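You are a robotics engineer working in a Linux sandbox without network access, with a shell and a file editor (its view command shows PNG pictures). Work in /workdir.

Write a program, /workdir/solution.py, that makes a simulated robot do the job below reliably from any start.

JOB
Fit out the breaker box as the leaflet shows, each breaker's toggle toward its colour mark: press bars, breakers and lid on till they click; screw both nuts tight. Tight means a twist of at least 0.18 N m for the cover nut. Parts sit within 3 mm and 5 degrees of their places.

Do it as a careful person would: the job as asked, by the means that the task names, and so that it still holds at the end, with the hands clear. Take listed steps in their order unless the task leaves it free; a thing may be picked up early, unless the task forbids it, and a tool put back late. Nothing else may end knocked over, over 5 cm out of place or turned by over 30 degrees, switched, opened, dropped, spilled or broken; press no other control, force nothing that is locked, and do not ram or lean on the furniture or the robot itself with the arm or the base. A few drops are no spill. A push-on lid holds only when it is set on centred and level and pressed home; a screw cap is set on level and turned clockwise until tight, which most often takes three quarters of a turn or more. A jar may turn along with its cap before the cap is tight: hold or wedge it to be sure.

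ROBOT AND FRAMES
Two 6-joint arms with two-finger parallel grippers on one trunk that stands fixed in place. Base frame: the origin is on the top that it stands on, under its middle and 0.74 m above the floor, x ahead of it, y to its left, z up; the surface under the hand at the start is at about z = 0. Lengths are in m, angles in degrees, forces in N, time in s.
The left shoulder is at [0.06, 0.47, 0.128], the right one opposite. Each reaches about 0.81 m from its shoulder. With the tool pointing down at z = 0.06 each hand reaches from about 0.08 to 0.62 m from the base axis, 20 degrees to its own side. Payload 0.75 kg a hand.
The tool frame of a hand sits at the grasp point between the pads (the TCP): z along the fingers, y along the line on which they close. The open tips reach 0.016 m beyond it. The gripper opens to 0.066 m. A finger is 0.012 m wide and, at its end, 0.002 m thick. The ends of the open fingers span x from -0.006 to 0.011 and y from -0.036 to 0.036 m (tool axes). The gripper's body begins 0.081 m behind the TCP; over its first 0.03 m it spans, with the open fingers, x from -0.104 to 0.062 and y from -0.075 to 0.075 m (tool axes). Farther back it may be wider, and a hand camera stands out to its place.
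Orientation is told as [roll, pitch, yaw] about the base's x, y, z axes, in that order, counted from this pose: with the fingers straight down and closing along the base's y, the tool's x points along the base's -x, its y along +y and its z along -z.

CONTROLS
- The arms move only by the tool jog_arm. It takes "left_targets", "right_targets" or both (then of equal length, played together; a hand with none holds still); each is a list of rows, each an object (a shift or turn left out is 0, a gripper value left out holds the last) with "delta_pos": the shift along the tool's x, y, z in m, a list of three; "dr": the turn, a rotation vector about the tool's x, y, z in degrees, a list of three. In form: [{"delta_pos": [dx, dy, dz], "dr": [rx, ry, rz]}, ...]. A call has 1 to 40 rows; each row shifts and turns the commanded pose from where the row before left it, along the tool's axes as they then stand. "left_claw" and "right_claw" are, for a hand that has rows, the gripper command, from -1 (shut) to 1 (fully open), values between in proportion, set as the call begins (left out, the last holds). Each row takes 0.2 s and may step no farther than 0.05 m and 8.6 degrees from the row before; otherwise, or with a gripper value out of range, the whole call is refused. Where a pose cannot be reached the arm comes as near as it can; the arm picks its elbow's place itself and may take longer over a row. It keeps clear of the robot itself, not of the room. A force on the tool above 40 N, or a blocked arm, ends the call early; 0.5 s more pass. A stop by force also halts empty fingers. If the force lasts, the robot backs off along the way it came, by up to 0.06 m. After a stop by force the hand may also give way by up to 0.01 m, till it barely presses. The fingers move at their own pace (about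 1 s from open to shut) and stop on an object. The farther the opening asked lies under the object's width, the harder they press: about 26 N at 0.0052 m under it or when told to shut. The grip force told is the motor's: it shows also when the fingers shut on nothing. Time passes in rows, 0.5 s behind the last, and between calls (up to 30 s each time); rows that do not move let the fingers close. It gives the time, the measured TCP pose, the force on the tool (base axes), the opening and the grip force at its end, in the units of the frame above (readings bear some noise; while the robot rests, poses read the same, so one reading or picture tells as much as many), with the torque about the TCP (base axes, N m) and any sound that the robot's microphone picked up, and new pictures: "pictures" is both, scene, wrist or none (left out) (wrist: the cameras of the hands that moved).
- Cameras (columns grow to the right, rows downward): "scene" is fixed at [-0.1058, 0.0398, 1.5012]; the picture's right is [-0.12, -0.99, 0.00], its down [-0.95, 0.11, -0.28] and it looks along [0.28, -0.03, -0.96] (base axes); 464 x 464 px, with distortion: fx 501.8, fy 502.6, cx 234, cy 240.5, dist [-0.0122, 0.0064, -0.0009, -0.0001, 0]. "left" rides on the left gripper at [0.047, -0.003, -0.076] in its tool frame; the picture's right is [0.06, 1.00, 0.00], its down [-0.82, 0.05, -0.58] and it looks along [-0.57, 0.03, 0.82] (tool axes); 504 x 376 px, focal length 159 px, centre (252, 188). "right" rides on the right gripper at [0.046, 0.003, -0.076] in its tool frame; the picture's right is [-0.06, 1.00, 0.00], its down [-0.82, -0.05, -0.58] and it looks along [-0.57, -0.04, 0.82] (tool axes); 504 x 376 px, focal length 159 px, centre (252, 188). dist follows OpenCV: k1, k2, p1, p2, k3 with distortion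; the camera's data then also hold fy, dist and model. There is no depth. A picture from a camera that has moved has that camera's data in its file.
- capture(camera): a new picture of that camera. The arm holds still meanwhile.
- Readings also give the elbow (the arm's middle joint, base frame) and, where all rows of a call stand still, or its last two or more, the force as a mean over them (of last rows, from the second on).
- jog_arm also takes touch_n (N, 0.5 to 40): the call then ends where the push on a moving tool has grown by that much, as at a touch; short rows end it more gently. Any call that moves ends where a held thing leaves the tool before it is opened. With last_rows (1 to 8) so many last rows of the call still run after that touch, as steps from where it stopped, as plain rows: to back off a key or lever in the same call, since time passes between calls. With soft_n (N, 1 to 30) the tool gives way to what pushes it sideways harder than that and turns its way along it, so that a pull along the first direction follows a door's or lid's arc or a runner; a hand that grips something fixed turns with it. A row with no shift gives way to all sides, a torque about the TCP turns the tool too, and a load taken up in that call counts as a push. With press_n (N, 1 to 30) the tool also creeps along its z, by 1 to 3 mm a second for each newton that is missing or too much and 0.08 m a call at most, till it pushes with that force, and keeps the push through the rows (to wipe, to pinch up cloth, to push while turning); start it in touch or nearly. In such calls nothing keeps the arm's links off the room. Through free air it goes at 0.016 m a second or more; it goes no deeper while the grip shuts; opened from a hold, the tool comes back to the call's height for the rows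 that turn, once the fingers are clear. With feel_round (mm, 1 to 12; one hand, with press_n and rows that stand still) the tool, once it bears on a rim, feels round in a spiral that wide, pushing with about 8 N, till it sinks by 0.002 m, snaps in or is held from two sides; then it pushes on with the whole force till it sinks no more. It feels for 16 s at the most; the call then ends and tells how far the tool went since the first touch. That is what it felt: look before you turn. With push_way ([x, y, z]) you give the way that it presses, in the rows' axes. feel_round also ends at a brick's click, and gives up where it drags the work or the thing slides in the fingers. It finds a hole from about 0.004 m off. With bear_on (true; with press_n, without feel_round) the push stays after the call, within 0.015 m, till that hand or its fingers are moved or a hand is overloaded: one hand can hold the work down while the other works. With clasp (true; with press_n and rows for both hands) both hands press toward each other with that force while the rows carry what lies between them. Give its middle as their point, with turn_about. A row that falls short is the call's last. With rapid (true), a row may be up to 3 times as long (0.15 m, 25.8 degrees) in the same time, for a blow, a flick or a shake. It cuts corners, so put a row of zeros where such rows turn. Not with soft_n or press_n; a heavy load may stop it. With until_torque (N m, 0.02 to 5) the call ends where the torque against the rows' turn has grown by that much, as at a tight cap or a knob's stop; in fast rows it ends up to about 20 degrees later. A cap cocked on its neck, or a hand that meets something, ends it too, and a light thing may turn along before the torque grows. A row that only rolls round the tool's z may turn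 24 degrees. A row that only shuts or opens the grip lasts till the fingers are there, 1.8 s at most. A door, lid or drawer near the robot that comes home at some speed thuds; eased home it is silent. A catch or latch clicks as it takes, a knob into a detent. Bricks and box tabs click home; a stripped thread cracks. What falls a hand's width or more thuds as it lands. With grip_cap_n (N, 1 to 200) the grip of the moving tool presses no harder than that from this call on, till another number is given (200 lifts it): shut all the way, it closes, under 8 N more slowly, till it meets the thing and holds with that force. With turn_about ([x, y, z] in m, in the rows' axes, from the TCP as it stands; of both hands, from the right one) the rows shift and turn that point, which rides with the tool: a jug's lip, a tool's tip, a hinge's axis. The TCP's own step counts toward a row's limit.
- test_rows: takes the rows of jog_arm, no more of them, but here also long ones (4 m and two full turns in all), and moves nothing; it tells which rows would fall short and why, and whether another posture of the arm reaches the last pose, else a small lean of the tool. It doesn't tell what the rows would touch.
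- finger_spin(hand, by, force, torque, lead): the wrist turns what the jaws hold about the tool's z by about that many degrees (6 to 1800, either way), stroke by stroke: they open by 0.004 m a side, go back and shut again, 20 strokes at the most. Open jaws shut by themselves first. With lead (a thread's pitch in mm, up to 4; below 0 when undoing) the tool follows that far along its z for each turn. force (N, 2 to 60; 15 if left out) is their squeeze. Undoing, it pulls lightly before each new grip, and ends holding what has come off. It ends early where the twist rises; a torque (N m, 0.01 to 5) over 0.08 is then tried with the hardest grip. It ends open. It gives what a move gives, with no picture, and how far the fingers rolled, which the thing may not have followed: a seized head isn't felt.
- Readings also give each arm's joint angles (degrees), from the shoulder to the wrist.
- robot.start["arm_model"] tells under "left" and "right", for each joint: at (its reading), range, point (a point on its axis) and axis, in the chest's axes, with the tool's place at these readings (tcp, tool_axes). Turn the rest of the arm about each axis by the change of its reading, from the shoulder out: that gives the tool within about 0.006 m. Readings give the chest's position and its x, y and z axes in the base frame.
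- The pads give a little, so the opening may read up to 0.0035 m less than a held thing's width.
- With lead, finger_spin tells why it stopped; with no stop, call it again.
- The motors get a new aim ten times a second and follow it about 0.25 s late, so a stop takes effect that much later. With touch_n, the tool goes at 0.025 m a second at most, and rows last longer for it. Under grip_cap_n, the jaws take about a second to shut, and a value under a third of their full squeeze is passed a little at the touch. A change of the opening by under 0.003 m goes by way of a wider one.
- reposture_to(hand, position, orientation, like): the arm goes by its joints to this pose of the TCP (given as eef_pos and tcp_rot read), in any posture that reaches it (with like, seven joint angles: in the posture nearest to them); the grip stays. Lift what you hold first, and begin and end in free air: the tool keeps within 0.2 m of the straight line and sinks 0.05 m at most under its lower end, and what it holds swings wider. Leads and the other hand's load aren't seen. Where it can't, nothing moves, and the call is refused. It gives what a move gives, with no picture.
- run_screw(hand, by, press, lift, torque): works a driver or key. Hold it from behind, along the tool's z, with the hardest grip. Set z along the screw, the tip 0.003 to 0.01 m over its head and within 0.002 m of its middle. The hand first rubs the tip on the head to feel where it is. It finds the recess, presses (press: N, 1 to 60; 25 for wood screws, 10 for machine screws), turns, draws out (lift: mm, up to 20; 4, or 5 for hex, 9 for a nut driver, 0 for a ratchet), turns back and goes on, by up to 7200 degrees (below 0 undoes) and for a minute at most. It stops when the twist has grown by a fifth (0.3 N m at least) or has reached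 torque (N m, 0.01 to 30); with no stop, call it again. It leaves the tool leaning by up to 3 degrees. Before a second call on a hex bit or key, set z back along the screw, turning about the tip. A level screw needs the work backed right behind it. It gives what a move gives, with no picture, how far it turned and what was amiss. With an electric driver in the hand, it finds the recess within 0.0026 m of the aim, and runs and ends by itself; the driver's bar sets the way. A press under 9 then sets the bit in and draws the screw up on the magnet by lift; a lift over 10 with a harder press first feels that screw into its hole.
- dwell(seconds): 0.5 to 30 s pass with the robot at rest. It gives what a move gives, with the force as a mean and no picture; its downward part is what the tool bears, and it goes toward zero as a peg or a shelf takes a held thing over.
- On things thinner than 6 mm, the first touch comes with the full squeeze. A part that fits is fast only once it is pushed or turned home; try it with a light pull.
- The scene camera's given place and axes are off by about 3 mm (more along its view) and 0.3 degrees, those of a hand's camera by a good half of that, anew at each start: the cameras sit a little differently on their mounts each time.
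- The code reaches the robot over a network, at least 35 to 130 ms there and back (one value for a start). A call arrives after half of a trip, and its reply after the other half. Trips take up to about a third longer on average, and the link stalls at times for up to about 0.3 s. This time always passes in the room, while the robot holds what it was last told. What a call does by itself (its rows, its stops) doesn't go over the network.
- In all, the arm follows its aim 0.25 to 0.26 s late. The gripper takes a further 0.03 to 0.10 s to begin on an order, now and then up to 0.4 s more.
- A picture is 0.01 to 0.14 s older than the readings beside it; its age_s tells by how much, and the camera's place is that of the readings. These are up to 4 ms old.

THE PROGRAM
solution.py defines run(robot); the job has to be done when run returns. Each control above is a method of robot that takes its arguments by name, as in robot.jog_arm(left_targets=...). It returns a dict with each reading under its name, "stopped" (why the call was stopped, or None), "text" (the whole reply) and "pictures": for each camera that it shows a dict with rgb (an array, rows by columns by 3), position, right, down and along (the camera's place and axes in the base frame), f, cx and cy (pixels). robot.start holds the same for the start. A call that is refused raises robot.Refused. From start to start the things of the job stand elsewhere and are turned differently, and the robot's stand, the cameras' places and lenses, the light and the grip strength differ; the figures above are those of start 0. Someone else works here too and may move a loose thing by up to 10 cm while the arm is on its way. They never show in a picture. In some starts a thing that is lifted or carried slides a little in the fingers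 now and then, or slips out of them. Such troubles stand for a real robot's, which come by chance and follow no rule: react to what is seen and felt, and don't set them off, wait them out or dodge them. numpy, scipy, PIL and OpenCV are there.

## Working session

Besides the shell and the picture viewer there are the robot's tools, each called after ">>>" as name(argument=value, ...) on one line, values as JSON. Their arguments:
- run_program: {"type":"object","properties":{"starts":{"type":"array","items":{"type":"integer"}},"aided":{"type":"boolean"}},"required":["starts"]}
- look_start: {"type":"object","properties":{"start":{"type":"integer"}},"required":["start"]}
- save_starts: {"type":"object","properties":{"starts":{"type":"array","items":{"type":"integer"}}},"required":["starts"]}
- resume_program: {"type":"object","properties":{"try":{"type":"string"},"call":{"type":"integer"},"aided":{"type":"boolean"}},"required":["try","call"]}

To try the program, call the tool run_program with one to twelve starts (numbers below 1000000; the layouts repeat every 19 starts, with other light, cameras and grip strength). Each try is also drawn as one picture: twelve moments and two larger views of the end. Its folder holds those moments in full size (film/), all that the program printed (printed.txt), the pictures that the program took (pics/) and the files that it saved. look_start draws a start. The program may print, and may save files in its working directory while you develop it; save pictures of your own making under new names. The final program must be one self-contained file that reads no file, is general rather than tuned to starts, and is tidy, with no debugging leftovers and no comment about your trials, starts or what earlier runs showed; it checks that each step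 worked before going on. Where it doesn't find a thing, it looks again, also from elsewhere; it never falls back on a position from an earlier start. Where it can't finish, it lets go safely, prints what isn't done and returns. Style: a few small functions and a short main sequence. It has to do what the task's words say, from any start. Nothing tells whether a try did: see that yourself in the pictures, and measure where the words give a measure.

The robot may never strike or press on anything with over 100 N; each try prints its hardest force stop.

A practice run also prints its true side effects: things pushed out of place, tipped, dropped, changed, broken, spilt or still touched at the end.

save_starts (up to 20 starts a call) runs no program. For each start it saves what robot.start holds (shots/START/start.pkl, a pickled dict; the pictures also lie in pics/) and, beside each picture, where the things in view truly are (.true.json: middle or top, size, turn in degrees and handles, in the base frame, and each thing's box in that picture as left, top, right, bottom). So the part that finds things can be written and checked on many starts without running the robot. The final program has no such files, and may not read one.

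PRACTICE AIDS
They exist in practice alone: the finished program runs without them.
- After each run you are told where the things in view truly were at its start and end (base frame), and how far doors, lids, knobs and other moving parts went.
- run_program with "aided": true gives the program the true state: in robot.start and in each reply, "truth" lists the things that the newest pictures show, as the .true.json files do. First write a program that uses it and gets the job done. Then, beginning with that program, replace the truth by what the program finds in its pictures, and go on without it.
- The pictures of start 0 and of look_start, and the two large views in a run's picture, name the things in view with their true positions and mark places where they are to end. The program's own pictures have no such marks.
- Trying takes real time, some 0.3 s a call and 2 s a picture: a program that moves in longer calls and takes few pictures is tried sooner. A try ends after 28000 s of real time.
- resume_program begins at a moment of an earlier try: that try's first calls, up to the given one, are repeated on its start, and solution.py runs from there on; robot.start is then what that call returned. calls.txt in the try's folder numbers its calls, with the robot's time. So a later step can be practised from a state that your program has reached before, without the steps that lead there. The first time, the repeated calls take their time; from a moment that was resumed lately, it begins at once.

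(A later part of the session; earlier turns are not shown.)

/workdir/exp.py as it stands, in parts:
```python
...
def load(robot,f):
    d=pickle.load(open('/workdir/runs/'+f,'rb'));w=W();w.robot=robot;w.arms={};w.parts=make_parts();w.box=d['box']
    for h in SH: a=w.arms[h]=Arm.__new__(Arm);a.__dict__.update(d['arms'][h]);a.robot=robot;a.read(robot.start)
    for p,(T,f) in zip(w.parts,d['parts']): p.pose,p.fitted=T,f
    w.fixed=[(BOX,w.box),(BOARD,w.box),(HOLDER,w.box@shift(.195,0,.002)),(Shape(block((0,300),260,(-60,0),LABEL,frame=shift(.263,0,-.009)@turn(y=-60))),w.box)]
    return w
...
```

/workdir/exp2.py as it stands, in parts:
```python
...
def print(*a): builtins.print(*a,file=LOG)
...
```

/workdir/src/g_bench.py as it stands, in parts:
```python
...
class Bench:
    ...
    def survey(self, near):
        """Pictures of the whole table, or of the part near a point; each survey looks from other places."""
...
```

```bash
cd /workdir; cat src/f_plan.py src/g_bench.py
```

```text
# ---------------------------------------------------------------- room for the hand

def cloud(x, y, z, spacing):
    """Points on the faces of a cuboid given by ranges in mm."""
    axes = [np.linspace(a, b, int(np.ceil((b - a) / spacing)) + 1) for a, b in (x, y, z)]
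    grid = np.stack(np.meshgrid(*axes), -1).reshape(-1, 3)
    return MM * grid[((grid == grid.min(0)) | (grid == grid.max(0))).any(1)]


FINGER_POINTS = np.concatenate([cloud((-1 - 20 * k, 10 + 13 * k), (5 * k, 2.5 + 20 * k), (16 - 66 * k,) * 2, 6 + 10 * k)
                                for k in (0, 0.06, 0.12, 0.2, 0.3, 0.42, 0.55, 0.7, 0.85, 1, 1.2)])
HAND_POINTS = np.concatenate([cloud((-22, 26), (-75, 75), (-100, -81), 15), cloud((-104, -30), (-24, 24), (-135, -98), 15),
                              cloud((36, 62), (-12, 12), (-90, -70), 12), cloud((-25, 28), (-32, 32), (-230, -100), 25)])
ELBOW_POINTS = 0.05 * np.r_[np.eye(3), -np.eye(3)]


def hand_points(*gaps):
    fingers = np.concatenate([FINGER_POINTS + [0, gap / 2, 0] for gap in gaps])
    return np.concatenate([fingers, fingers * [1, -1, 1], HAND_POINTS])


def arm_points(arm, T, points):
    """The tool's points and the elbow, with the tool at T."""
    return np.r_[place(T, points), chain(arm.shoulder, arm.joints(T))[2][:3, 3] + ELBOW_POINTS]


def clearance(points, bodies, enough=0.02):
    """How near the points come to one of the bodies."""
    least, middle = enough, points.mean(0)
    radius = np.linalg.norm(points - middle, axis=1).max() + enough
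    for shape, T in bodies:
        back = inv(T)
        centre = place(back, middle)
        if np.linalg.norm(centre - np.clip(centre, shape.low, shape.high)) < radius:
            local = place(back, points)
            local = local[np.all((local > shape.low - enough) & (local < shape.high + enough), 1)]
            if len(local):
                least = min(least, np.maximum.reduceat(local @ shape.normals.T - shape.offsets, shape.firsts, 1).min())
    return least


def awkwardness(arm, T):
    """0 for a pose that is easy for the arm, infinite for one out of reach."""
    stretch = arm.stretch(T)
    if stretch > 0.595 or T[2, 2] > -0.55:
        return np.inf
    q = arm.joints(T)
    if (q < JOINT_RANGE[0] + 0.1).any() or (q > JOINT_RANGE[1] - 0.1).any() or q[4] < 0.3 or abs(q[3]) > 1.6:
        return np.inf
    return (max(0.0, stretch - 0.55) / 0.03) ** 2 + (max(0.0, abs(q[5]) - 2.4) / 0.4) ** 2


def stance_cost(arm, T, points, bodies, rise):
    """The cost of standing at T among the bodies, and of rising from there."""
    cost = awkwardness(arm, T)
    if cost < np.inf:
        cost += 0.3 * awkwardness(arm, raised(T, rise))
    if cost < np.inf:
        room = clearance(arm_points(arm, T, points), bodies)
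        cost += np.inf if room < 0.5 * MM else (4 * MM / room) ** 2 + (np.degrees(np.arccos(-0.999999 * T[2, 2])) / 35) ** 2
    return cost


# ---------------------------------------------------------------- kinds of parts, and the leaflet's steps

PAD = MM * np.array([4.5, 0.0, 11.0])  # between the pads, just behind the fingertips, in the tool's frame
CORNER = MM * np.array([9.0, 0.0, 16.0])  # the corner of the shut fingertips that presses


class Grip:
    """The tool's pose in a part's frame; sizes in mm, low being the height of the lowest fingertip."""

    def __init__(self, low, yaw, lean, aside, width, spare, cost):
        height = low + 5 * np.cos(np.radians(lean)) + 5.5 * abs(np.sin(np.radians(lean)))
        self.tool = turn(z=yaw) @ shift(aside * MM, 0, height * MM) @ turn(y=lean) @ DOWN @ shift(*-PAD)
        self.width, self.opening = width * MM, min(FULL_GAP, (width + 2 * spare) * MM)
        self.cost = cost + 0.1 * abs(aside)
        self.taking, self.leaving = hand_points(self.opening, self.width), hand_points(self.width + 5 * MM, self.width)


def grips(low, width, spare, yaws=(90,), asides=(0,), cost=0.0):
    leans = [*range(-50, 51, 5), -105, -90, -75, -60, 60, 75, 90, 105]
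    return [Grip(low, yaw, lean, aside, width, spare, cost) for yaw, lean, aside in itertools.product(yaws, leans, asides)]


class Kind:
    """turns are the yaws that leave a part the same; fallen tips it on its side; button is where it is pressed (mm)."""

    def __init__(self, name, shape, holds, turns=(0, 180), fallen=None, button=None):
        self.name, self.shape, self.turns, self.fallen, self.button = name, shape, turns, fallen, button
        self.points = cloud(*np.c_[shape.low, shape.high] / MM, 15)
        self.grips = [g for g in holds if clearance(place(g.tool, hand_points(g.opening)), [(shape, np.eye(4))]) > 3 * MM]


BAR_GRIPS = grips(8.5, 12, 6) + grips(4, 56, 5, (0,), (-3, 0, 3), 2.0)
NOSE_GRIPS = grips(48, 45, 8, (90, -90), (-2, 0, 2))
BARS = [Kind(name + " bar", bar_shape(colour), BAR_GRIPS, fallen=turn(y=90), button=(0, 0, 23.4))
        for name, colour in (("earth", (30, 80, 28)), ("neutral", (32, 52, 105)))]
BREAKERS = {colour: Kind(name + " breaker", breaker_shape(colour), NOSE_GRIPS, (0,), turn(x=90), (6, 0, 65.5))
            for name, colour in (("yellow", YELLOW), ("red", RED), ("blue", BLUE))}
MAIN = Kind("main block", breaker_shape(WHITE, (-9.1, 9.1)), NOSE_GRIPS, (0,), turn(x=90), (6, 0, 65.5))
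COMB = Kind("comb", comb_shape(), grips(13, 6, 6))
COVER = Kind("cover", cover_shape(), grips(61, 52.4, 7))
NUT = Kind("nut", nut_shape(), grips(4, 25, 8), range(0, 360, 30), turn(x=90))
LID = Kind("lid", lid_shape(), grips(10.5, 12, 6), button=(0, 0, 22.6))
KINDS = [COVER, COMB, *BREAKERS.values(), MAIN, LID, *BARS, NUT]  # the plainest first
LOOK_ALIKES = [BARS, list(BREAKERS.values())]
NUT_RUN = 6.5 * MM  # from where a nut comes to rest on its stud down to the cover


class Step:
    """A part's seat in the box and the height over it at which the part first meets the box, in mm.

    To spare its neighbour, a part on the rail comes down in a lane beside its seat and is set on a little aside."""

    def __init__(self, kind, seat, rim, lane=0.0, aside=0.0):
        self.kind, self.seat = kind, shift(*MM * np.array(seat))
        self.rim, self.lane, self.aside = rim * MM, lane * MM, aside * MM


STEPS = [Step(BARS[0], (-68, 50, 4), 5), Step(BARS[1], (-68, -50, 4), 5),
         Step(MAIN, (0, 3.5 * PITCH, RAIL_SEAT), 4.6, -3, -1.2),
         *(Step(BREAKERS[mark], (0, (2 - k) * PITCH, RAIL_SEAT), 4.6, -3, -1.2) for k, mark in enumerate(MARKS[:-1])),
         Step(BREAKERS[MARKS[-1]], (0, -4 * PITCH, RAIL_SEAT), 21.8, -3),
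         Step(COMB, (40, 0, RAIL_SEAT + 33.6), 10),
         Step(COVER, (0, 0, COVER_SEAT), 18.4),
         *(Step(NUT, (0, y, COVER_SEAT + 57.6 + NUT_RUN / MM), 8.4) for y in (STUD_Y, -STUD_Y)),
         Step(LID, (0, 0, COVER_SEAT + 65.4), 7.2)]


class Thing:
    """A part that has been found; home is where it was last taken from, step where it has been put in."""

    def __init__(self, kind, T):
        self.kind, self.pose, self.home, self.step, self.clicked = kind, T, T, None, False


# ---------------------------------------------------------------- what is known of the table, and looking about

HERE = np.eye(4)
HEADROOM = Shape(block(900, 900, (0, 82), WOOD))  # as high as any loose part, wherever it may have been put
COARSE_TO_FINE = ((28, 3.0), (12, 2.0), (5, 1.0), (2, 1.0))
FINE = COARSE_TO_FINE[2:]


def parking_pose(arm):
    return shift(0.29, 0.44 * arm.side, 0.17) @ DOWN


def best_fit(view, shape, guesses, prior, others=()):
    return max((Fit(view, [(shape, HERE)], T, prior, others) for T in guesses), key=lambda fit: fit.score)


def resting(shape, T):
    """T shifted so that the body lies on the origin."""
    corners = place(T, shape.edges.reshape(-1, 3))
    x, y, _ = (corners.min(0) + corners.max(0)) / 2
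    return shift(-x, -y, -min(corners[:, 2].min(), 0)) @ T


def period(kind, rest):
    """The yaw after which a part that lies as rest says looks the same again."""
    return kind.turns[1] if rest is HERE and len(kind.turns) > 1 else 360


def either_way(kind, T):
    """The poses that are easily mistaken for each other."""
    return [T, T @ turn(z=180)] if len(kind.turns) == 1 else [T]


def identify(views, masks, kind, guess, others):
    """Check a guess in the pictures that show it best; gives a merit and the pose."""
    points = place(guess, kind.points[::3])[None]
    ranks = np.argsort([-clearness(view, points, mask).mean() for view, mask in zip(views, masks)])
    views, prior = [views[k] for k in ranks[:4]], spread((4, 4, 3), 5)
    fits = [best_fit(view, kind.shape, either_way(kind, guess), prior, others) for view in views[:2]]
    best = max(fits, key=lambda fit: fit.score)
    if best.score < 0.15:
        return 0.0, guess
    fits += [best_fit(view, kind.shape, [best.pose], spread(2, 2), others) for view in views[2:]]
    scores = np.array([fit.score for fit in fits])
    hues = {alike: np.average([hue_error(view, alike.shape, fit.pose, others) for view, fit in zip(views, fits)], weights=scores)
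            for alike in next((group for group in LOOK_ALIKES if kind in group), [kind])}
    return (np.sort(scores)[1:].mean() - hues[kind]) * (hues[kind] == min(hues.values())), best.pose


class Bench:
    def __init__(self, robot):
        self.robot, self.sounds, self.things, self.fixed = robot, [], [], []
        self.arms = [Arm(robot, name, self.sounds) for name in ("left", "right")]
        self.box, self.busy, self.surveys = None, None, 0

    def bodies(self, without=None):
        for arm in self.arms:
            if arm.load:
                arm.load.pose = arm.tool() @ arm.hold
        return self.fixed + [(thing.kind.shape, thing.pose) for thing in self.things if thing is not without]

    def obstacles(self, without=None):
        return self.bodies(without) + [(TABLE_TOP, HERE)]

    def loose(self, kind):
        return [thing for thing in self.things if thing.kind is kind and not thing.step]

    def missing(self, kind):
        return sum(step.kind is kind for step in STEPS) - sum(thing.kind is kind for thing in self.things)

    def heard(self, sound, since):
        return any(sound in sounds for sounds in self.sounds[since:])

    # -- getting about

    def route(self, arm, T):
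        """Up, across at the least height that leaves room, and down to T."""
        points = hand_points(arm.gap, FULL_GAP)
        if arm.load:
            points = np.r_[points, place(arm.hold, arm.load.kind.points)]
        here, obstacles, most = arm.tool(), self.bodies(arm.load) + [(HEADROOM, HERE)], -np.inf
        for height in np.arange(0.12, 0.27, 0.012):
            way = arm.crossing(*(raised(P, max(0.0, height - P[2, 3])) for P in (here, T)))
            room = min(clearance(arm_points(arm, arm.within_reach(P), points), obstacles) for P in way)
            if room > most + MM:
                most, across = room, way
            if most > 0.018:
                break
        poses = line(here, across[0], 0.025, 7) + across + line(across[-1], T, 0.025, 7)
        return [arm.within_reach(P) for P in poses[:-1]] + [T]

    def go(self, arm, T, gap=None):
        """Take one arm to T, once the other one is out of the way."""
        if self.busy is not arm:
            self.park()
        self.busy = arm
        arm.follow(self.route(arm, T), gap=gap)

    def park(self):
        if self.busy:
            self.go(self.busy, parking_pose(self.busy))
        self.busy = None

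    # -- finding the box and the parts

    def find_box(self):
        for reach in (0.0, 0.05):
            for arm in self.arms:
                arm.move(shift(reach, 0, 0.03) @ parking_pose(arm), gap=FULL_GAP)
            view = View(self.robot.capture(camera="scene")["pictures"]["scene"])
            guesses = [T @ turn(z=yaw) for T in likely_poses([view], [view.hidden], BOX, shift(z=BOARD_TOP), 360, 3) for yaw in (0, 180)]
            box = best_fit(view, BOX, guesses, spread((6, 6, 0.1), (0.01, 0.01, 2)))
            if box.score > 0.25:
                break
        else:
            raise Mishap("the box is not to be seen")
        self.box, floor = box.pose, raised(box.pose, -BOARD_TOP)
        guesses = [floor @ shift(0.263, y) for y in np.arange(-0.14, 0.15, 0.02)]
        leaflet = best_fit(view, LEAFLET, guesses, spread((8, 12, 0.1), (0.01, 0.01, 2)))
        self.fixed = [(BOX, self.box), (BOARD, self.box), (HOLDER, self.box @ shift(0.195)), (LEAFLET, leaflet.pose),
                      (WALLS, shift(*floor[:2, 3])), (STAND, HERE), *((ARM_BASE, shift(*arm.shoulder[:2])) for arm in self.arms)]

    def sight_box(self, arm, view):
        """Correct the arm's errors by where its picture shows the box and what is fitted in it."""
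        marks = [(BOX, self.box)] + [(thing.kind.shape, thing.pose) for thing in self.things if thing.step]
        others = [body for body in self.bodies() if not any(body[1] is T and body[0] is shape for shape, T in marks)]
        origin = shift(*arm.tool()[:3, 3])
        rates, marks = arm.sight_rates(origin), [(shape, inv(origin) @ T) for shape, T in marks]
        for slid, enough in ((0.4, 0.3), (8.0, 0.4)):
            doubt = arm.doubt + np.diag(slid * SLIDING) ** 2
            prior = rates @ doubt @ rates.T
            vague = np.trace(prior[:3, :3]) > (5 * MM) ** 2 or np.trace(prior[3:, 3:]) > np.radians(1.2) ** 2
            fit = Fit(view, marks, origin, prior, others, COARSE_TO_FINE if vague else FINE)
            if fit.score > enough:
                arm.doubt = doubt
                arm.learn(rates, step_between(origin, fit.pose), fit.cov)
                arm.aim(view)
                return True
        return False

    def calibrate(self, arm):
        """Look at the box from several sides, and so learn the arm's errors."""
        seen = 0
        for yaw, pitch, roll in ((0, 0, 10), (90, 20, 0), (-80, -25, 0), (0, 25, 20), (45, 0, 0), (-40, 10, 10), (0, 0, 0)):
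            T = turn(z=-yaw * arm.side) @ turn(x=-roll * arm.side) @ turn(y=-pitch) @ DOWN @ shift(-0.025, 0, -0.11)
            self.go(arm, arm.within_reach(raised(self.box, 0.01) @ T))
            seen += self.sight_box(arm, arm.look())
            if seen == 4:
                return
        raise Mishap(f"the {arm.name} hand's camera does not find the box")

    def survey(self, near):
        """Pictures of the whole table, or of the part near a point; each survey looks from other places."""
        views, (farther, inward) = [], np.array([(0, 0), (0.04, 0.055), (0.08, 0.025)][self.surveys % 3])
        self.surveys += 1
        for arm in sorted(self.arms, key=lambda arm: arm is not self.busy):
            for row, y in enumerate(self.box[1, 3] + arm.side * (np.arange(0.015, 0.57, 0.11) - inward)):
                for x in (0.24 + farther, 0.47 - farther / 2)[::(-1) ** row]:
                    if near is None or (np.hypot(x - near[0], y - near[1]) < 0.24 and arm.side * (near[1] - self.box[1, 3]) > -0.1):
                        self.go(arm, arm.within_reach(shift(x, y, 0.15) @ turn(z=-90 * arm.side) @ DOWN), FULL_GAP)
                        views.append(arm.look())
        return views

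    def accept(self, views, kind, guesses):
        """Add the best of the guesses that the pictures bear out, as many as are missing."""
        others, masks = self.bodies(), self.masks(views)
        for merit, T in sorted((identify(views, masks, kind, T, others) for T in guesses), key=lambda found: -found[0]):
            middle = place(T, (kind.shape.low + kind.shape.high)[None] / 2)
            if merit > 0.12 and self.missing(kind) and clearance(middle, [(t.kind.shape, t.pose) for t in self.things]) > 3 * MM:
                self.things.append(Thing(kind, T))

    def masks(self, views):
        return [silhouettes(view, [body for body in self.bodies() if body[0] not in (BOARD, HOLDER)]) for view in views]

    def search(self, views):
        for kind, rest in [(kind, HERE) for kind in KINDS] + [(kind, kind.fallen) for kind in KINDS]:
            if self.missing(kind) and rest is not None:
                lying = raised(resting(kind.shape, rest), 0.7 * BOARD_TOP)
                self.accept(views, kind, likely_poses(views, self.masks(views), kind.shape, lying, period(kind, rest),
                                                      self.missing(kind) + 7))

    def take_stock(self, near=None):
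        """Find the loose parts anew, at first only those near a point; look on while any is missing."""
        views = []
        for _ in range(2 if near is None else 3):
            views += self.survey(near)
            for thing in list(self.things):
                if not thing.step and (near is None or np.linalg.norm(thing.pose[:2, 3] - near[:2]) < 0.1):
                    self.things.remove(thing)
                    self.accept(views, thing.kind, [thing.pose])
            self.search(views)
            if not any(map(self.missing, KINDS)):
                return
            near = None

    def free_spots(self, thing, rest):
        """Poses, at a few roomy places on the board, in which the thing can be set down lying as rest says."""
        kind, others = thing.kind, [body for body in self.bodies(thing) if body[0] is not BOARD]
        grid = [self.box @ shift(x, y) for x in np.arange(-0.08, 0.19, 0.02) for y in np.arange(-0.4, 0.41, 0.02)]
        room = [clearance(place(T, np.outer([0.005, 0.02, 0.06], UP)), others, 0.06) - 0.04 * apart(T, self.box)[0] for T in grid]
        places = []
        for k in np.argsort(room)[::-1]:
            if len(places) < 7 and all(apart(grid[k], T)[0] > 0.09 for T in places):
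                places.append(grid[k])
        for T, yaw in itertools.product(places, range(0, period(kind, rest), 30)):
            spot = T @ turn(z=yaw) @ resting(kind.shape, rest)
            on_board = place(inv(self.box) @ spot, kind.points)[:, :2]
            if (on_board > BOARD.low[:2]).all() and (on_board < BOARD.high[:2]).all() \
                    and clearance(place(spot, kind.points), others) > 0.012:
                yield spot
```

```bash
cd /workdir; cat src/h_job.py; cat build.py
```

```text
# ---------------------------------------------------------------- choosing how to move a part

Move = collections.namedtuple("Move", "cost thing arm grip start end final")


def stances(bench, thing, T, holds, taking):
    """For each arm and grip, the cost at which they take or leave the thing at T, and its pose as turned for that."""
    bodies, rise = bench.obstacles(thing), 0.035 if taking else thing.kind.shape.high[2] + 0.012
    poses, costs = [T @ turn(z=yaw) for yaw in thing.kind.turns], {}
    for arm, grip in holds:
        cost = [stance_cost(arm, P @ grip.tool, grip.taking if taking else grip.leaving, bodies, rise) for P in poses]
        if min(cost) < np.inf:
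            costs[arm, grip] = min(cost) + grip.cost / 2, poses[np.argmin(cost)]
    return costs


def easiest(thing, starts, ends, final):
    moves = [Move(starts[hold][0] + ends[hold][0], thing, *hold, starts[hold][1], ends[hold][1], final)
             for hold in starts if hold in ends]
    return min(moves, key=lambda move: move.cost, default=Move(np.inf, thing, *[None] * 5))


def by_way_of(bench, thing, rest, holds, ends):
    """Like ends, but for leaving the thing at a free spot from which it is taken on to one of those ends."""
    costs = {}
    for spot in bench.free_spots(thing, rest):
        there = stances(bench, thing, spot, holds, True)
        onward = 1.5 + easiest(thing, there, ends, False).cost
        costs.update({hold: (cost + onward, T) for hold, (cost, T) in there.items() if cost + onward < costs.get(hold, [np.inf])[0]})
    return costs


def plan(bench, kind, goal):
    """The easiest move that takes a part to its goal, or else to a free spot from which the rest is easier."""
    if not bench.loose(kind):
        raise Mishap(f"no {kind.name} is to be seen")
    holds = list(itertools.product(bench.arms, kind.grips))
    ends = stances(bench, bench.loose(kind)[0], goal, holds, False)
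    starts = {thing: stances(bench, thing, thing.pose, holds, True) for thing in bench.loose(kind)}
    moves = [easiest(thing, starts[thing], ends, True) for thing in starts if thing.pose[2, 2] > 0.8]
    if not any(move.cost < 4 + ends[move.arm, move.grip][0] < 9 for move in moves if move.arm):
        thing = max(starts, key=lambda thing: len(starts[thing]))
        rests = [HERE]
        if thing.pose[2, 2] <= 0.8 and kind.fallen is not None:
            rests.append(max(either_way(kind, kind.fallen), key=lambda T: T[2, :3] @ thing.pose[2, :3]))
        for rest in rests:
            ends = by_way_of(bench, thing, rest, dict.fromkeys([*starts[thing], *ends] if len(rests) == 1 else holds), ends)
            moves.append(easiest(thing, starts[thing], ends, False))
    best = min(moves, key=lambda move: move.cost)
    if best.cost == np.inf:
        raise Mishap(f"there is no way to take the {kind.name} to its place")
    return best


# ---------------------------------------------------------------- taking a part and letting it go

def rise(arm, *heights):
    arm.follow([arm.within_reach(raised(arm.tool(), height * MM), 0.597) for height in heights])


def refit(bench, view, thing, prior):
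    """Find a thing where it is expected; it is taken to lie flat unless the picture clearly says otherwise."""
    shape, others = thing.kind.shape, bench.bodies(thing)
    fit = best_fit(view, shape, [thing.pose], prior, others)
    if fit.pose[2, 2] > 0.995:
        level = shift(*fit.pose[:3, 3]) @ turn(z=heading(fit.pose))
        flat = Fit(view, [(shape, HERE)], level, spread(1.5, (0.4, 0.4, 2)), others, FINE)
        fit = flat if flat.score > fit.score - 0.04 else fit
    if fit.score > 0.2 and hue_error(view, shape, fit.pose, others) < 0.25:
        thing.pose = fit.pose
        return fit.score
    return 0.0


def inspect(bench, arm, thing):
    """Look closely at a thing and its neighbours before reaching in between them."""
    view = arm.look()
    score = refit(bench, view, thing, spread(4, 4))
    if not score:
        raise Mishap(f"the {thing.kind.name} is not where it was")
    for T in either_way(thing.kind, thing.pose)[1:]:
        if best_fit(view, thing.kind.shape, [T], spread(1, 1), bench.bodies(thing)).score > score + 0.02:
            thing.pose = T
            return False
    for other in bench.things:
        if other is not thing and not other.step and apart(other.pose, thing.pose)[0] < 0.07:
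            refit(bench, view, other, spread(3, 3))
    return True


def check_hold(bench, arm, view, doubt):
    """See how the thing lies in the hand; it can slide between the pads, but hardly across them."""
    others, axes = bench.bodies(arm.load), np.kron(np.eye(2), arm.tool()[:3, :3])
    prior = axes @ spread((doubt, 0.6, doubt), (0.6, 1.5 * doubt, 0.6)) @ axes.T
    return Fit(view, [(arm.load.kind.shape, HERE)], arm.load.pose, prior, others, FINE)


def pick_up(bench, move):
    """Take the thing; False if a close look shows that the move has to be planned anew."""
    arm, thing, grip = move.arm, move.thing, move.grip
    thing.pose, others = move.start, bench.obstacles(thing)
    overs = [arm.within_reach(raised(thing.pose @ grip.tool, height)) for height in (0.05, 0.07, 0.09)]
    bench.go(arm, max(overs, key=lambda T: clearance(place(T, grip.taking), others, 0.012)), grip.opening)
    if not inspect(bench, arm, thing) or clearance(place(thing.pose @ grip.tool, grip.taking), bench.obstacles(thing)) < 0:
        return False
    for height in (arm.tool()[2, 3] - (thing.pose @ grip.tool)[2, 3], 0.022):
        over = arm.within_reach(raised(thing.pose @ grip.tool, height), 0.597)
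        arm.move(over, 0.012)
    arm.settle(over, 1.2 * MM, 2)
    if not refit(bench, arm.look(), thing, spread(1.5, 1.5)):
        raise Mishap(f"the {thing.kind.name} is not where it was")
    T = thing.pose @ grip.tool
    arm.follow(line(arm.tool(), raised(T, 0.015), 0.004, 3) + line(raised(T, 0.015), raised(T, 0.004), 0.006, 3))
    arm.move(T, 0.003)
    arm.grip(0)
    aside = step_between(inv(grip.tool), inv(arm.tool()) @ thing.pose) * [1, 0, 1, 0, 1, 0]
    thing.home = thing.pose
    arm.load, arm.hold, arm.width = thing, nudged(inv(grip.tool), aside), grip.width
    rise(arm, 0, 3, 7, 11, 16, 25, 37, 50)
    fit = check_hold(bench, arm, arm.look(), 1.5)
    if fit.score > 0.2:
        arm.hold = inv(arm.tool()) @ fit.pose
    return True


def let_go(arm, gap):
    arm.relax()
    thing, arm.load = arm.load, None
    thing.pose = arm.tool() @ arm.hold
    arm.grip(gap)
    rise(arm, 3, 8, 15, 25, 40)


def set_down(bench, arm, spot):
    bench.go(arm, arm.carrying(raised(spot, 0.03)))
    arm.move(arm.carrying(raised(spot, 0.006)), 0.008)
    arm.follow(line(arm.tool(), arm.carrying(raised(spot, -0.002)), 0.002, 3), 1, touching=True)
    let_go(arm, arm.width + 0.01)


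# ---------------------------------------------------------------- putting a part in and making it fast

# Where to feel for an opening, one try after the other: x and y in mm, yaw in degrees.
PECKS = [(0, 0, 0), (0, 0, 0), (0.9, 0, 0), (-0.9, 0, 0), (0, 0.9, 0), (0, -0.9, 0), (0.5, 0.5, 0.4), (-0.5, -0.5, -0.4),
         (1.4, -1, 0), (-1.4, 1, 0), (1.4, 1, -0.3), (-1.4, -1, 0.3), (0, -1.8, 0), (0, 1.8, 0)]
SEATED = 2.4 * MM


def take_aim(bench, arm):
    """Sight the box, and see whether the thing has slid in the fingers."""
    view = arm.look()
    bench.sight_box(arm, view)
    same, slid = check_hold(bench, arm, view, 0.05), check_hold(bench, arm, view, 3.0)
    if slid.score > max(0.2, same.score + 0.05):
        arm.hold = inv(arm.tool()) @ slid.pose


def sink(bench, arm, aim, since):
    """Lower the thing in short stages till it clicks or comes to a stand; gives its height over the seat."""
    def height():
        return (arm.tool() @ arm.hold)[2, 3] - aim[2, 3]

    while True:
        lower = max(height() - 7 * MM, -MM)
        T = arm.carrying(raised(aim, lower))
        arm.follow(line(arm.tool(), T, 0.0015, 3), 1, touching=True)
        if height() > lower + 3 * MM and not bench.heard("snap", since):
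            arm.follow([T] * 2, 1, pushes=4, touching=True)
        if bench.heard("snap", since):
            return 0.0
        if height() < SEATED or height() > lower + 3 * MM:
            return height()


def feel_in(bench, arm, step, goal):
    """Set the thing into its place; where it is held up, lift it a little and try beside."""
    height, since = step.rim, len(bench.sounds)
    for count, (x, y, yaw) in enumerate(PECKS):
        aim = shift(x * MM, y * MM + step.aside) @ goal @ turn(z=yaw)
        over = arm.carrying(raised(aim, height + 0.0025))
        arm.move(over, 0.004)
        arm.settle(over, tries=4)
        height = sink(bench, arm, aim, since)
        if height < SEATED or (height < step.rim / 2 and count > 2 and not step.kind.button):
            return
        arm.relax()
        arm.move(arm.carrying(raised(aim, height + 0.006)), 0.004)
        if count % 3 == 0:
            take_aim(bench, arm)
        height = min(height, step.rim)
    raise Mishap(f"the {step.kind.name} does not go in")


def insert(bench, arm, step, goal):
    thing, lane = arm.load, shift(y=step.lane) @ goal
    over = raised(lane, step.kind.shape.high[2] + 0.012)
    bench.go(arm, arm.carrying(over))
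    take_aim(bench, arm)
    arm.settle(arm.carrying(raised(over, -0.004)), MM, 3)
    arm.move(arm.carrying(raised(lane, step.rim + 0.007)), 0.007)
    take_aim(bench, arm)
    since = len(bench.sounds)
    feel_in(bench, arm, step, goal)
    if step.kind.button and not bench.heard("snap", since):
        arm.follow([raised(arm.tool(), -MM)] * 3, 1, pushes=[5, 9, 12], touching=True)
    thing.step = step
    try:
        let_go(arm, arm.width + 5 * MM)
    finally:
        thing.pose, thing.clicked = goal, bench.heard("snap", since)
    return thing.clicked and not bench.heard("pop", since)


def put_in(bench, step):
    """Fetch a part, by way of a free spot if need be, and put it in; True if it has clicked home for sure."""
    goal = bench.box @ step.seat
    for _ in range(5):
        move = plan(bench, step.kind, goal)
        if move.final and move.thing.kind is COVER:  # it will hide the box, so the arm learns that place beforehand
            bench.go(move.arm, raised(move.end @ move.grip.tool, 0.05), FULL_GAP)
            bench.sight_box(move.arm, move.arm.look())
        if pick_up(bench, move):
            if move.final:
                return insert(bench, move.arm, step, move.end)
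            set_down(bench, move.arm, move.end)
    raise Mishap(f"the {step.kind.name} cannot be taken as it has to be")


def look_at_seat(bench, arm, thing, play=0.0):
    """The pose at which a thing is seen in its place, or up to play below; one that is elsewhere counts as loose."""
    step, thing.step, seat = thing.step, None, raised(thing.pose, -play / 2)
    for _ in range(3):
        view = arm.look()
        if thing.kind is not COVER:
            bench.sight_box(arm, view)
        fit = best_fit(view, thing.kind.shape, [seat], spread((2, 2, 2 + play / 4 / MM), 1.5), bench.bodies(thing))
        error = np.abs(step_between(seat, fit.pose))
        if fit.score > 0.2 and (error < np.r_[3 * MM, 3 * MM, 2.5 * MM + play / 2, np.radians([5] * 3)]).all():
            thing.step = step
            return fit.pose
        bench.go(arm, arm.within_reach(raised(arm.tool(), 0.01) @ turn(z=-40 * np.sign(arm.q[5])) @ shift(-0.01)))
    thing.pose = fit.pose
    raise Mishap(f"the {thing.kind.name} does not sit in its place")


def press(bench, thing):
    """Press a part down with the shut fingertips till it clicks, or has been pressed as hard as that takes."""
    point, bodies = place(thing.pose, MM * np.array(thing.kind.button)), bench.obstacles(thing)
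    ways = [(arm, shift(*point) @ turn(z=-90 * arm.side) @ turn(y=-lean) @ DOWN @ shift(*-CORNER))
            for arm in bench.arms for lean in range(10, 50, 5)]
    costs = [stance_cost(arm, T, hand_points(0), bodies, 0.03) + 2 * (arm is not bench.busy) for arm, T in ways]
    if min(costs) == np.inf:
        raise Mishap(f"there is no room to press the {thing.kind.name}")
    arm, T = ways[np.argmin(costs)]
    bench.go(arm, raised(T, 0.03), FULL_GAP / 2)
    bench.sight_box(arm, arm.look())
    arm.move(raised(T, 0.02), 0.004, gap=0)
    arm.settle(raised(T, 0.014), 0.8 * MM, 3)
    since = len(bench.sounds)
    arm.follow(line(arm.tool(), raised(T, 0.003), 0.004, 3) + [T], touching=True)
    for push in (12, 19) if thing.clicked else (12, 19, 26):
        if not bench.heard("snap", since):
            arm.follow([T] * 3, 1, pushes=[push - 5, push - 2, push], touching=True)
    arm.relax()
    rise(arm, 2, 5, 10, 20, 30)
    thing.clicked |= bench.heard("snap", since)
    if not thing.clicked:
        thing.step = None
    if not thing.clicked or bench.heard("pop", since):
        raise Mishap(f"the {thing.kind.name} does not click home")


STROKE, NUT_GAP = 280, 0.036


def twist(arm, squeeze, angle, step, torque):
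    """One clockwise stroke on a nut, and back with the fingers open; True if the nut withstood the torque."""
    arm.grip(0, squeeze)
    if abs(arm.gap - 0.024) > 0.004:
        raise Mishap("the fingers miss the nut")
    stopped = arm.roll(angle, step, touching=True, until_torque=torque)
    arm.grip(NUT_GAP)
    arm.roll(-STROKE / 2 - np.degrees(arm.q[5]), 23)
    return bool(stopped) and "torque" in stopped


def screw_tight(bench, nut):
    """Turn a nut down, stroke by stroke, till it withstands a twist well above the one asked for."""
    arm = min(bench.arms, key=lambda arm: arm.stretch(nut.pose))
    T = shift(*nut.pose[:3, 3] + (20 * MM - NUT_RUN) * UP) @ DOWN
    T = T @ turn(z=-STROKE / 2 - np.degrees(arm.joints(T)[5]))
    bench.go(arm, raised(T, 0.035), FULL_GAP)
    T = shift(*look_at_seat(bench, arm, nut, NUT_RUN)[:2, 3] - nut.pose[:2, 3]) @ T
    bench.go(arm, raised(T, 0.025), NUT_GAP)
    arm.settle(raised(T, 0.02), 0.7 * MM, 3)
    arm.move(T, 0.005)
    for _ in range(16):
        arm.settle(T, 0.8 * MM, 2, 1.5)
        if twist(arm, 12, STROKE, 23, 0.2) and twist(arm, 200, 120, 4, 0.3):
            break
    else:
        raise Mishap("the nut does not get tight")
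    arm.move(raised(T, 0.035), 0.008)
    arm.grip(FULL_GAP)
    if look_at_seat(bench, arm, nut, NUT_RUN)[2, 3] > nut.pose[2, 3] - NUT_RUN / 2:
        raise Mishap("the nut is stuck above the cover")
    nut.pose = raised(nut.pose, -NUT_RUN)


def fit_part(bench, step):
    """Put a part in, unless it is in already, and make it fast."""
    sure = not any(thing.step is step for thing in bench.things) and put_in(bench, step)
    thing = next(thing for thing in bench.things if thing.step is step)
    if step.kind is NUT:
        screw_tight(bench, thing)
    elif not step.kind.button:
        bench.busy.grip(FULL_GAP)
        look_at_seat(bench, bench.busy, thing)
    elif not sure:
        press(bench, thing)


# ---------------------------------------------------------------- the job

def get_clear(bench):
    """Put down what is still held and take the hand away; gives the point where it was."""
    arm = bench.busy or bench.arms[0]
    point, thing = arm.tool()[:3, 3], arm.load
    if thing and arm.holds():
        set_down(bench, arm, thing.home)
    else:
        arm.load = None
        arm.grip(arm.gap + 0.006)
        rise(arm, 3, 8, 15, 25, 40, 60)
    return point


def persist(bench, step):
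    for attempt in range(6):
        try:
            if attempt:
                bench.take_stock(get_clear(bench))
            return fit_part(bench, step)
        except Mishap as mishap:
            print(f"Mishap: {mishap}.")
    raise Mishap(f"the {step.kind.name} could not be fitted")


def do_step(bench, step):
    """Fit a part; if a latch is heard to let go meanwhile, press the parts beside it on the rail home again."""
    since = len(bench.sounds)
    persist(bench, step)
    if bench.heard("pop", since) and step.kind is not LID:
        points = place(bench.box @ step.seat, step.kind.points)
        for thing in [thing for thing in bench.things if thing.step and thing.step.lane and thing.step is not step]:
            if clearance(points, [(thing.kind.shape, thing.pose)]) < 0.01:
                persist(bench, thing.step)


def run(robot):
    bench, steps = Bench(robot), list(STEPS)
    try:
        bench.find_box()
        for arm in bench.arms:
            bench.calibrate(arm)
        bench.take_stock()
        while steps:
            do_step(bench, steps[0])
            steps.pop(0)
    except (Mishap, robot.Refused) as mishap:
        print(f"Stopped: {mishap}. Not done: {', '.join(step.kind.name for step in steps)}.")
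        with contextlib.suppress(Mishap, robot.Refused):
            get_clear(bench)
    with contextlib.suppress(Mishap, robot.Refused):
        bench.park()
import glob,sys
s=''.join(open(f).read() for f in ['src/%s.py'%n for n in 'a_geom b_solid c_vision c2_search d_shapes e_arm f_plan g_bench h_job'.split()])
open('core.py','w').write(s)
open('solution.py','w').write(s+(''.join('\n\n'+open(f).read() for f in sys.argv[1:])))
print(len(s.splitlines()),'lines')
```

```bash
cd /workdir; cat dev.py; cat t31.py; cat t32.py
```

```text
import pickle,json,time,glob,sys,os
exec(open('/workdir/core.py').read())
from PIL import Image
np.set_printoptions(suppress=True,linewidth=200,precision=2)
NAMES={'earth terminal bar':BARS[0],'neutral terminal bar':BARS[1],'main breaker block':MAIN,'twenty amp breaker':BREAKERS[BLUE],'ten amp breaker':BREAKERS[RED],'sixteen amp breaker':BREAKERS[YELLOW],'busbar comb':COMB,'breaker box cover':COVER,'cover nut':NUT,'window lid':LID}
def fmt(s): return '%s %s'%((s[:3]*1e3).round(1),np.degrees(s[3:]).round(1))
def tpose(t):
    k=NAMES[t['name']];R=turn(z=t['yaw']+90)
    if t['tilt']>60: R=R@(turn(z=180) if k in BARS else HERE)@k.fallen@(turn(z=180) if k is MAIN else HERE)
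    return shift(*t['centre'])@R@shift(z=-t['size'][2]/2)
def asview(d):
    v=View.__new__(View);v.__dict__.update(d);v.rgb=v.rgb.astype(np.float32);v.hidden=v.hidden.astype(np.float32);return v
def pack(v):
    d=dict(v.__dict__);d['rgb']=d['rgb'].astype(np.uint8);d['hidden']=d['hidden'].astype(np.uint8);return d
_s=open('/workdir/dv.py').read();exec(_s[_s.index('def overlay'):_s.index('def relocate')])
class Fake:
    def __init__(s,n): s.start=pickle.load(open(f'/workdir/shots/{n}/start.pkl','rb'))
def fixed_for(b,box,leaf=0.):
    b.box=box;floor=raised(box,-BOARD_TOP)
    b.fixed=[(BOX,box),(BOARD,box),(HOLDER,box@shift(.195)),(LEAFLET,floor@shift(.263,leaf)),(WALLS,shift(*floor[:2,3])),(STAND,HERE),*((ARM_BASE,shift(*a.shoulder[:2])) for a in b.arms)]
def truth_of(n):
    T=[t for c in('scene','left','right') for t in json.load(open(f'/workdir/shots/{n}/pics/000_{c}.true.json'))['things']]
    for f in glob.glob(f'/workdir/runs/015_start{n}/survey.pkl'): T+=pickle.load(open(f,'rb'))['truth']
    out=[]
    for t in T:
        if not any(o['name']==t['name'] and np.linalg.norm(np.subtract(o['centre'],t['centre']))<.01 for o in out): out.append(t)
    return out
exec(open('dev.py').read())
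for n in map(int,sys.argv[1:]):
    t0=time.time();b=Bench(Fake(n));tr=truth_of(n);c=[t for t in tr if t['name']=='busbar comb'][0]['centre'];fixed_for(b,shift(c[0]-.195,c[1],.009))
    b.things=[Thing(NAMES[t['name']],tpose(t)) for t in tr if t['name'] in NAMES];o=[];worst=[]
    def sim(arm,T,tag):
        P=b.route(arm,T);pts=hand_points(arm.gap)
        if arm.load: pts=np.r_[pts,place(arm.hold,arm.load.kind.points)]
        room=min(clearance(arm_points(arm,p,pts),b.bodies(arm.load)) for p in P);aw=max(awkwardness(arm,p) for p in P)
        if room<.004 or aw==np.inf: worst.append('%s room %.0f aw %.0f h %.2f'%(tag,room*1e3,aw,max(p[2,3] for p in P)))
        arm.q=arm.joints(T)
    for a in b.arms: a.q=a.joints(parking_pose(a))
    for st in STEPS:
        goal=b.box@st.seat
        try:
            for k in range(4):
                m=plan(b,st.kind,goal);a=m.arm;lean=np.degrees(np.arccos(-m.grip.tool[2,2]))
                o.append('%s:%s%.0f/%.1f%s'%(st.kind.name[:3],a.name[0],lean,m.cost,'' if m.final else '(via %.2f %.2f)'%tuple(m.end[:2,3])))
                for x in b.arms:
                    if x is not a: sim(x,parking_pose(x),'park')
                a.gap=m.grip.opening;sim(a,a.within_reach(raised(m.start@m.grip.tool,.05)),st.kind.name+' to');a.gap=m.grip.width
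                a.load,a.hold=m.thing,inv(m.grip.tool);sim(a,raised(m.end@m.grip.tool,st.kind.shape.high[2]+.012 if m.final else .03),st.kind.name+' carry');a.load=None;m.thing.pose=m.end
                if m.final: m.thing.step=st;break
        except Mishap as e: o.append('!!'+str(e))
    print(n,' '.join(o),'%.0fs'%(time.time()-t0),worst,flush=True)
exec(open('dev.py').read())
for n,kind in ((5,MAIN),(17,MAIN),(17,BARS[0])):
    b=Bench(Fake(n));tr=truth_of(n);c=[t for t in tr if t['name']=='busbar comb'][0]['centre'];fixed_for(b,shift(c[0]-.195,c[1],.009))
    b.things=[Thing(NAMES[t['name']],tpose(t)) for t in tr if t['name'] in NAMES]
    print(n,[(t['centre'],t['yaw'],t['tilt']) for t in tr if NAMES.get(t['name']) is kind])
    th=b.loose(kind)[0];S=stances(b,th,th.pose,list(itertools.product(b.arms,kind.grips)),True)
    print(th.pose.round(3),len(S),sorted(round(c,1) for c,_ in S.values())[:5],[s[:2,3] for s in b.free_spots(th)])
    a=b.arms[1]
    for g in kind.grips:
        T=th.pose@g.tool
        if T[2,2]<-.6 and n==17: print('  z',T[:3,2],'aw %.1f'%awkwardness(a,T),'stretch %.3f'%a.stretch(T),np.degrees(a.joints(T)).round(),['%d:%.1f'%(i,1e3*clearance(arm_points(a,T,g.taking),[B])) for i,B in enumerate(b.obstacles(th)) if clearance(arm_points(a,T,g.taking),[B])<.01])
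```

```bash
cd /workdir; ls runs/015_start17 runs/015_start17/pics | head -30; head -8 runs/015_start17/calls.txt; tail -3 runs/015_start17/calls.txt; sed -n '/def overlay/,/def relocate/p' dv.py; cat mont.py; python3 -c "
import pickle
d=pickle.load(open('runs/015_start17/survey.pkl','rb'));print(d.keys());print(d['truth'][:3])"
```

```text
runs/015_start17:
calls.txt
film
film.png
log.txt
pics
printed.txt
solution.py
survey.pkl

runs/015_start17/pics:
000_left.json
000_left.png
000_right.json
000_right.png
000_scene.json
000_scene.png
002_scene.json
002_scene.png
004_left.json
004_left.png
007_left.json
007_left.png
010_left.json
010_left.png
012_left.json
012_left.png
015_left.json
015_left.png
017_left.json
1 3.0 s jog_arm
2 6.6 s jog_arm
3 10.4 s jog_arm
4 10.5 s capture
5 14.7 s jog_arm
6 14.8 s capture
7 21.4 s jog_arm
8 21.5 s capture
42 83.7 s jog_arm
43 83.8 s capture
44 88.0 s jog_arm
def overlay(v,bodies,others=(),S=3,crop=None,rot=True,dots=True):
    im=cv2.resize(v.rgb,None,fx=S,fy=S,interpolation=cv2.INTER_CUBIC).clip(0,255).astype(np.uint8)
    f=edge_matches(v,list(bodies),list(others),2,1.,2.)
    if f is not None:
        uv=v.project(f[0])[0]
        for (a,b),c in zip((uv+.5)*S,f[2][:,f[2].shape[1]//2]):
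            if dots: im[int(b)-1:int(b)+1,int(a)-1:int(a)+1]=(0,255,0) if c>.4 else (255,0,255)
        if crop=='auto': crop=(*np.maximum(uv.min(0)-12,0).astype(int),*(uv.max(0)+12).astype(int))
    if crop and crop!='auto': im=im[crop[1]*S:crop[3]*S,crop[0]*S:crop[2]*S]
    return im[::-1,::-1] if rot else im
def render(v,bodies):
    uv=np.stack(np.meshgrid(np.arange(v.size[0]),np.arange(v.size[1])),-1).astype(float)
    return cast(v,bodies,uv)[0].clip(0,255).astype(np.uint8)
def sheet(ims,out='v/a.png',W=1800):
    x=y=h=0;pos=[]
    for m in ims:
        if x+m.shape[1]>W and x:x=0;y+=h+4;h=0
        pos.append((x,y));x+=m.shape[1]+4;h=max(h,m.shape[0])
    S=Image.new('RGB',(max(p[0]+m.shape[1] for p,m in zip(pos,ims)),y+h))
    for p,m in zip(pos,ims):S.paste(Image.fromarray(np.ascontiguousarray(m)),p)
    S.save(out)
def relocate(v,T_fit,T_true): v.pose=T_true@inv(T_fit)@v.pose
import sys
from PIL import Image, ImageDraw
def mont(files,out,cols=2,scale=2,rot=True,crop=None):
    ims=[]
    for f in files:
        m=Image.open(f).convert('RGB')
        if rot and 'scene' not in f and m.size==(504,376): m=m.rotate(180)
        if crop: m=m.crop(crop)
        m=m.resize((int(m.width*scale),int(m.height*scale)),Image.LANCZOS)
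        ImageDraw.Draw(m).text((3,3),f.split('/')[-1],fill=(255,255,0))
        ims.append(m)
    w=max(m.width for m in ims);h=max(m.height for m in ims)
    W=Image.new('RGB',(w*cols,h*((len(ims)+cols-1)//cols)))
    for i,m in enumerate(ims): W.paste(m,((i%cols)*w,(i//cols)*h))
    W.save(out)
if __name__=='__main__':
    import argparse
    a=argparse.ArgumentParser();a.add_argument('f',nargs='+');a.add_argument('-o',default='v/a.png');a.add_argument('-c',type=int,default=2);a.add_argument('-s',type=float,default=2);a.add_argument('--crop',default=None)
    a=a.parse_args();mont(a.f,a.o,a.c,a.s,crop=eval(a.crop) if a.crop else None)
dict_keys(['scene', 'box', 'views', 'cal', 'truth'])
[{'name': 'busbar comb', 'centre': [0.51, 0.075, 0.024], 'size': [0.162, 0.006, 0.025], 'yaw': -90.0, 'tilt': 0, 'foot_top_z': [0.011, 0.036]}, {'name': 'breaker box cover', 'centre': [0.424, 0.504, 0.045], 'size': [0.29, 0.17, 0.072], 'yaw': 94.0, 'tilt': 0, 'foot_top_z': [0.009, 0.082]}, {'name': 'earth terminal bar', 'centre': [0.589, -0.194, 0.006], 'size': [0.056, 0.012, 0.024], 'yaw': -124.0, 'tilt': 90, 'foot_top_z': [0.0, 0.012]}]
```

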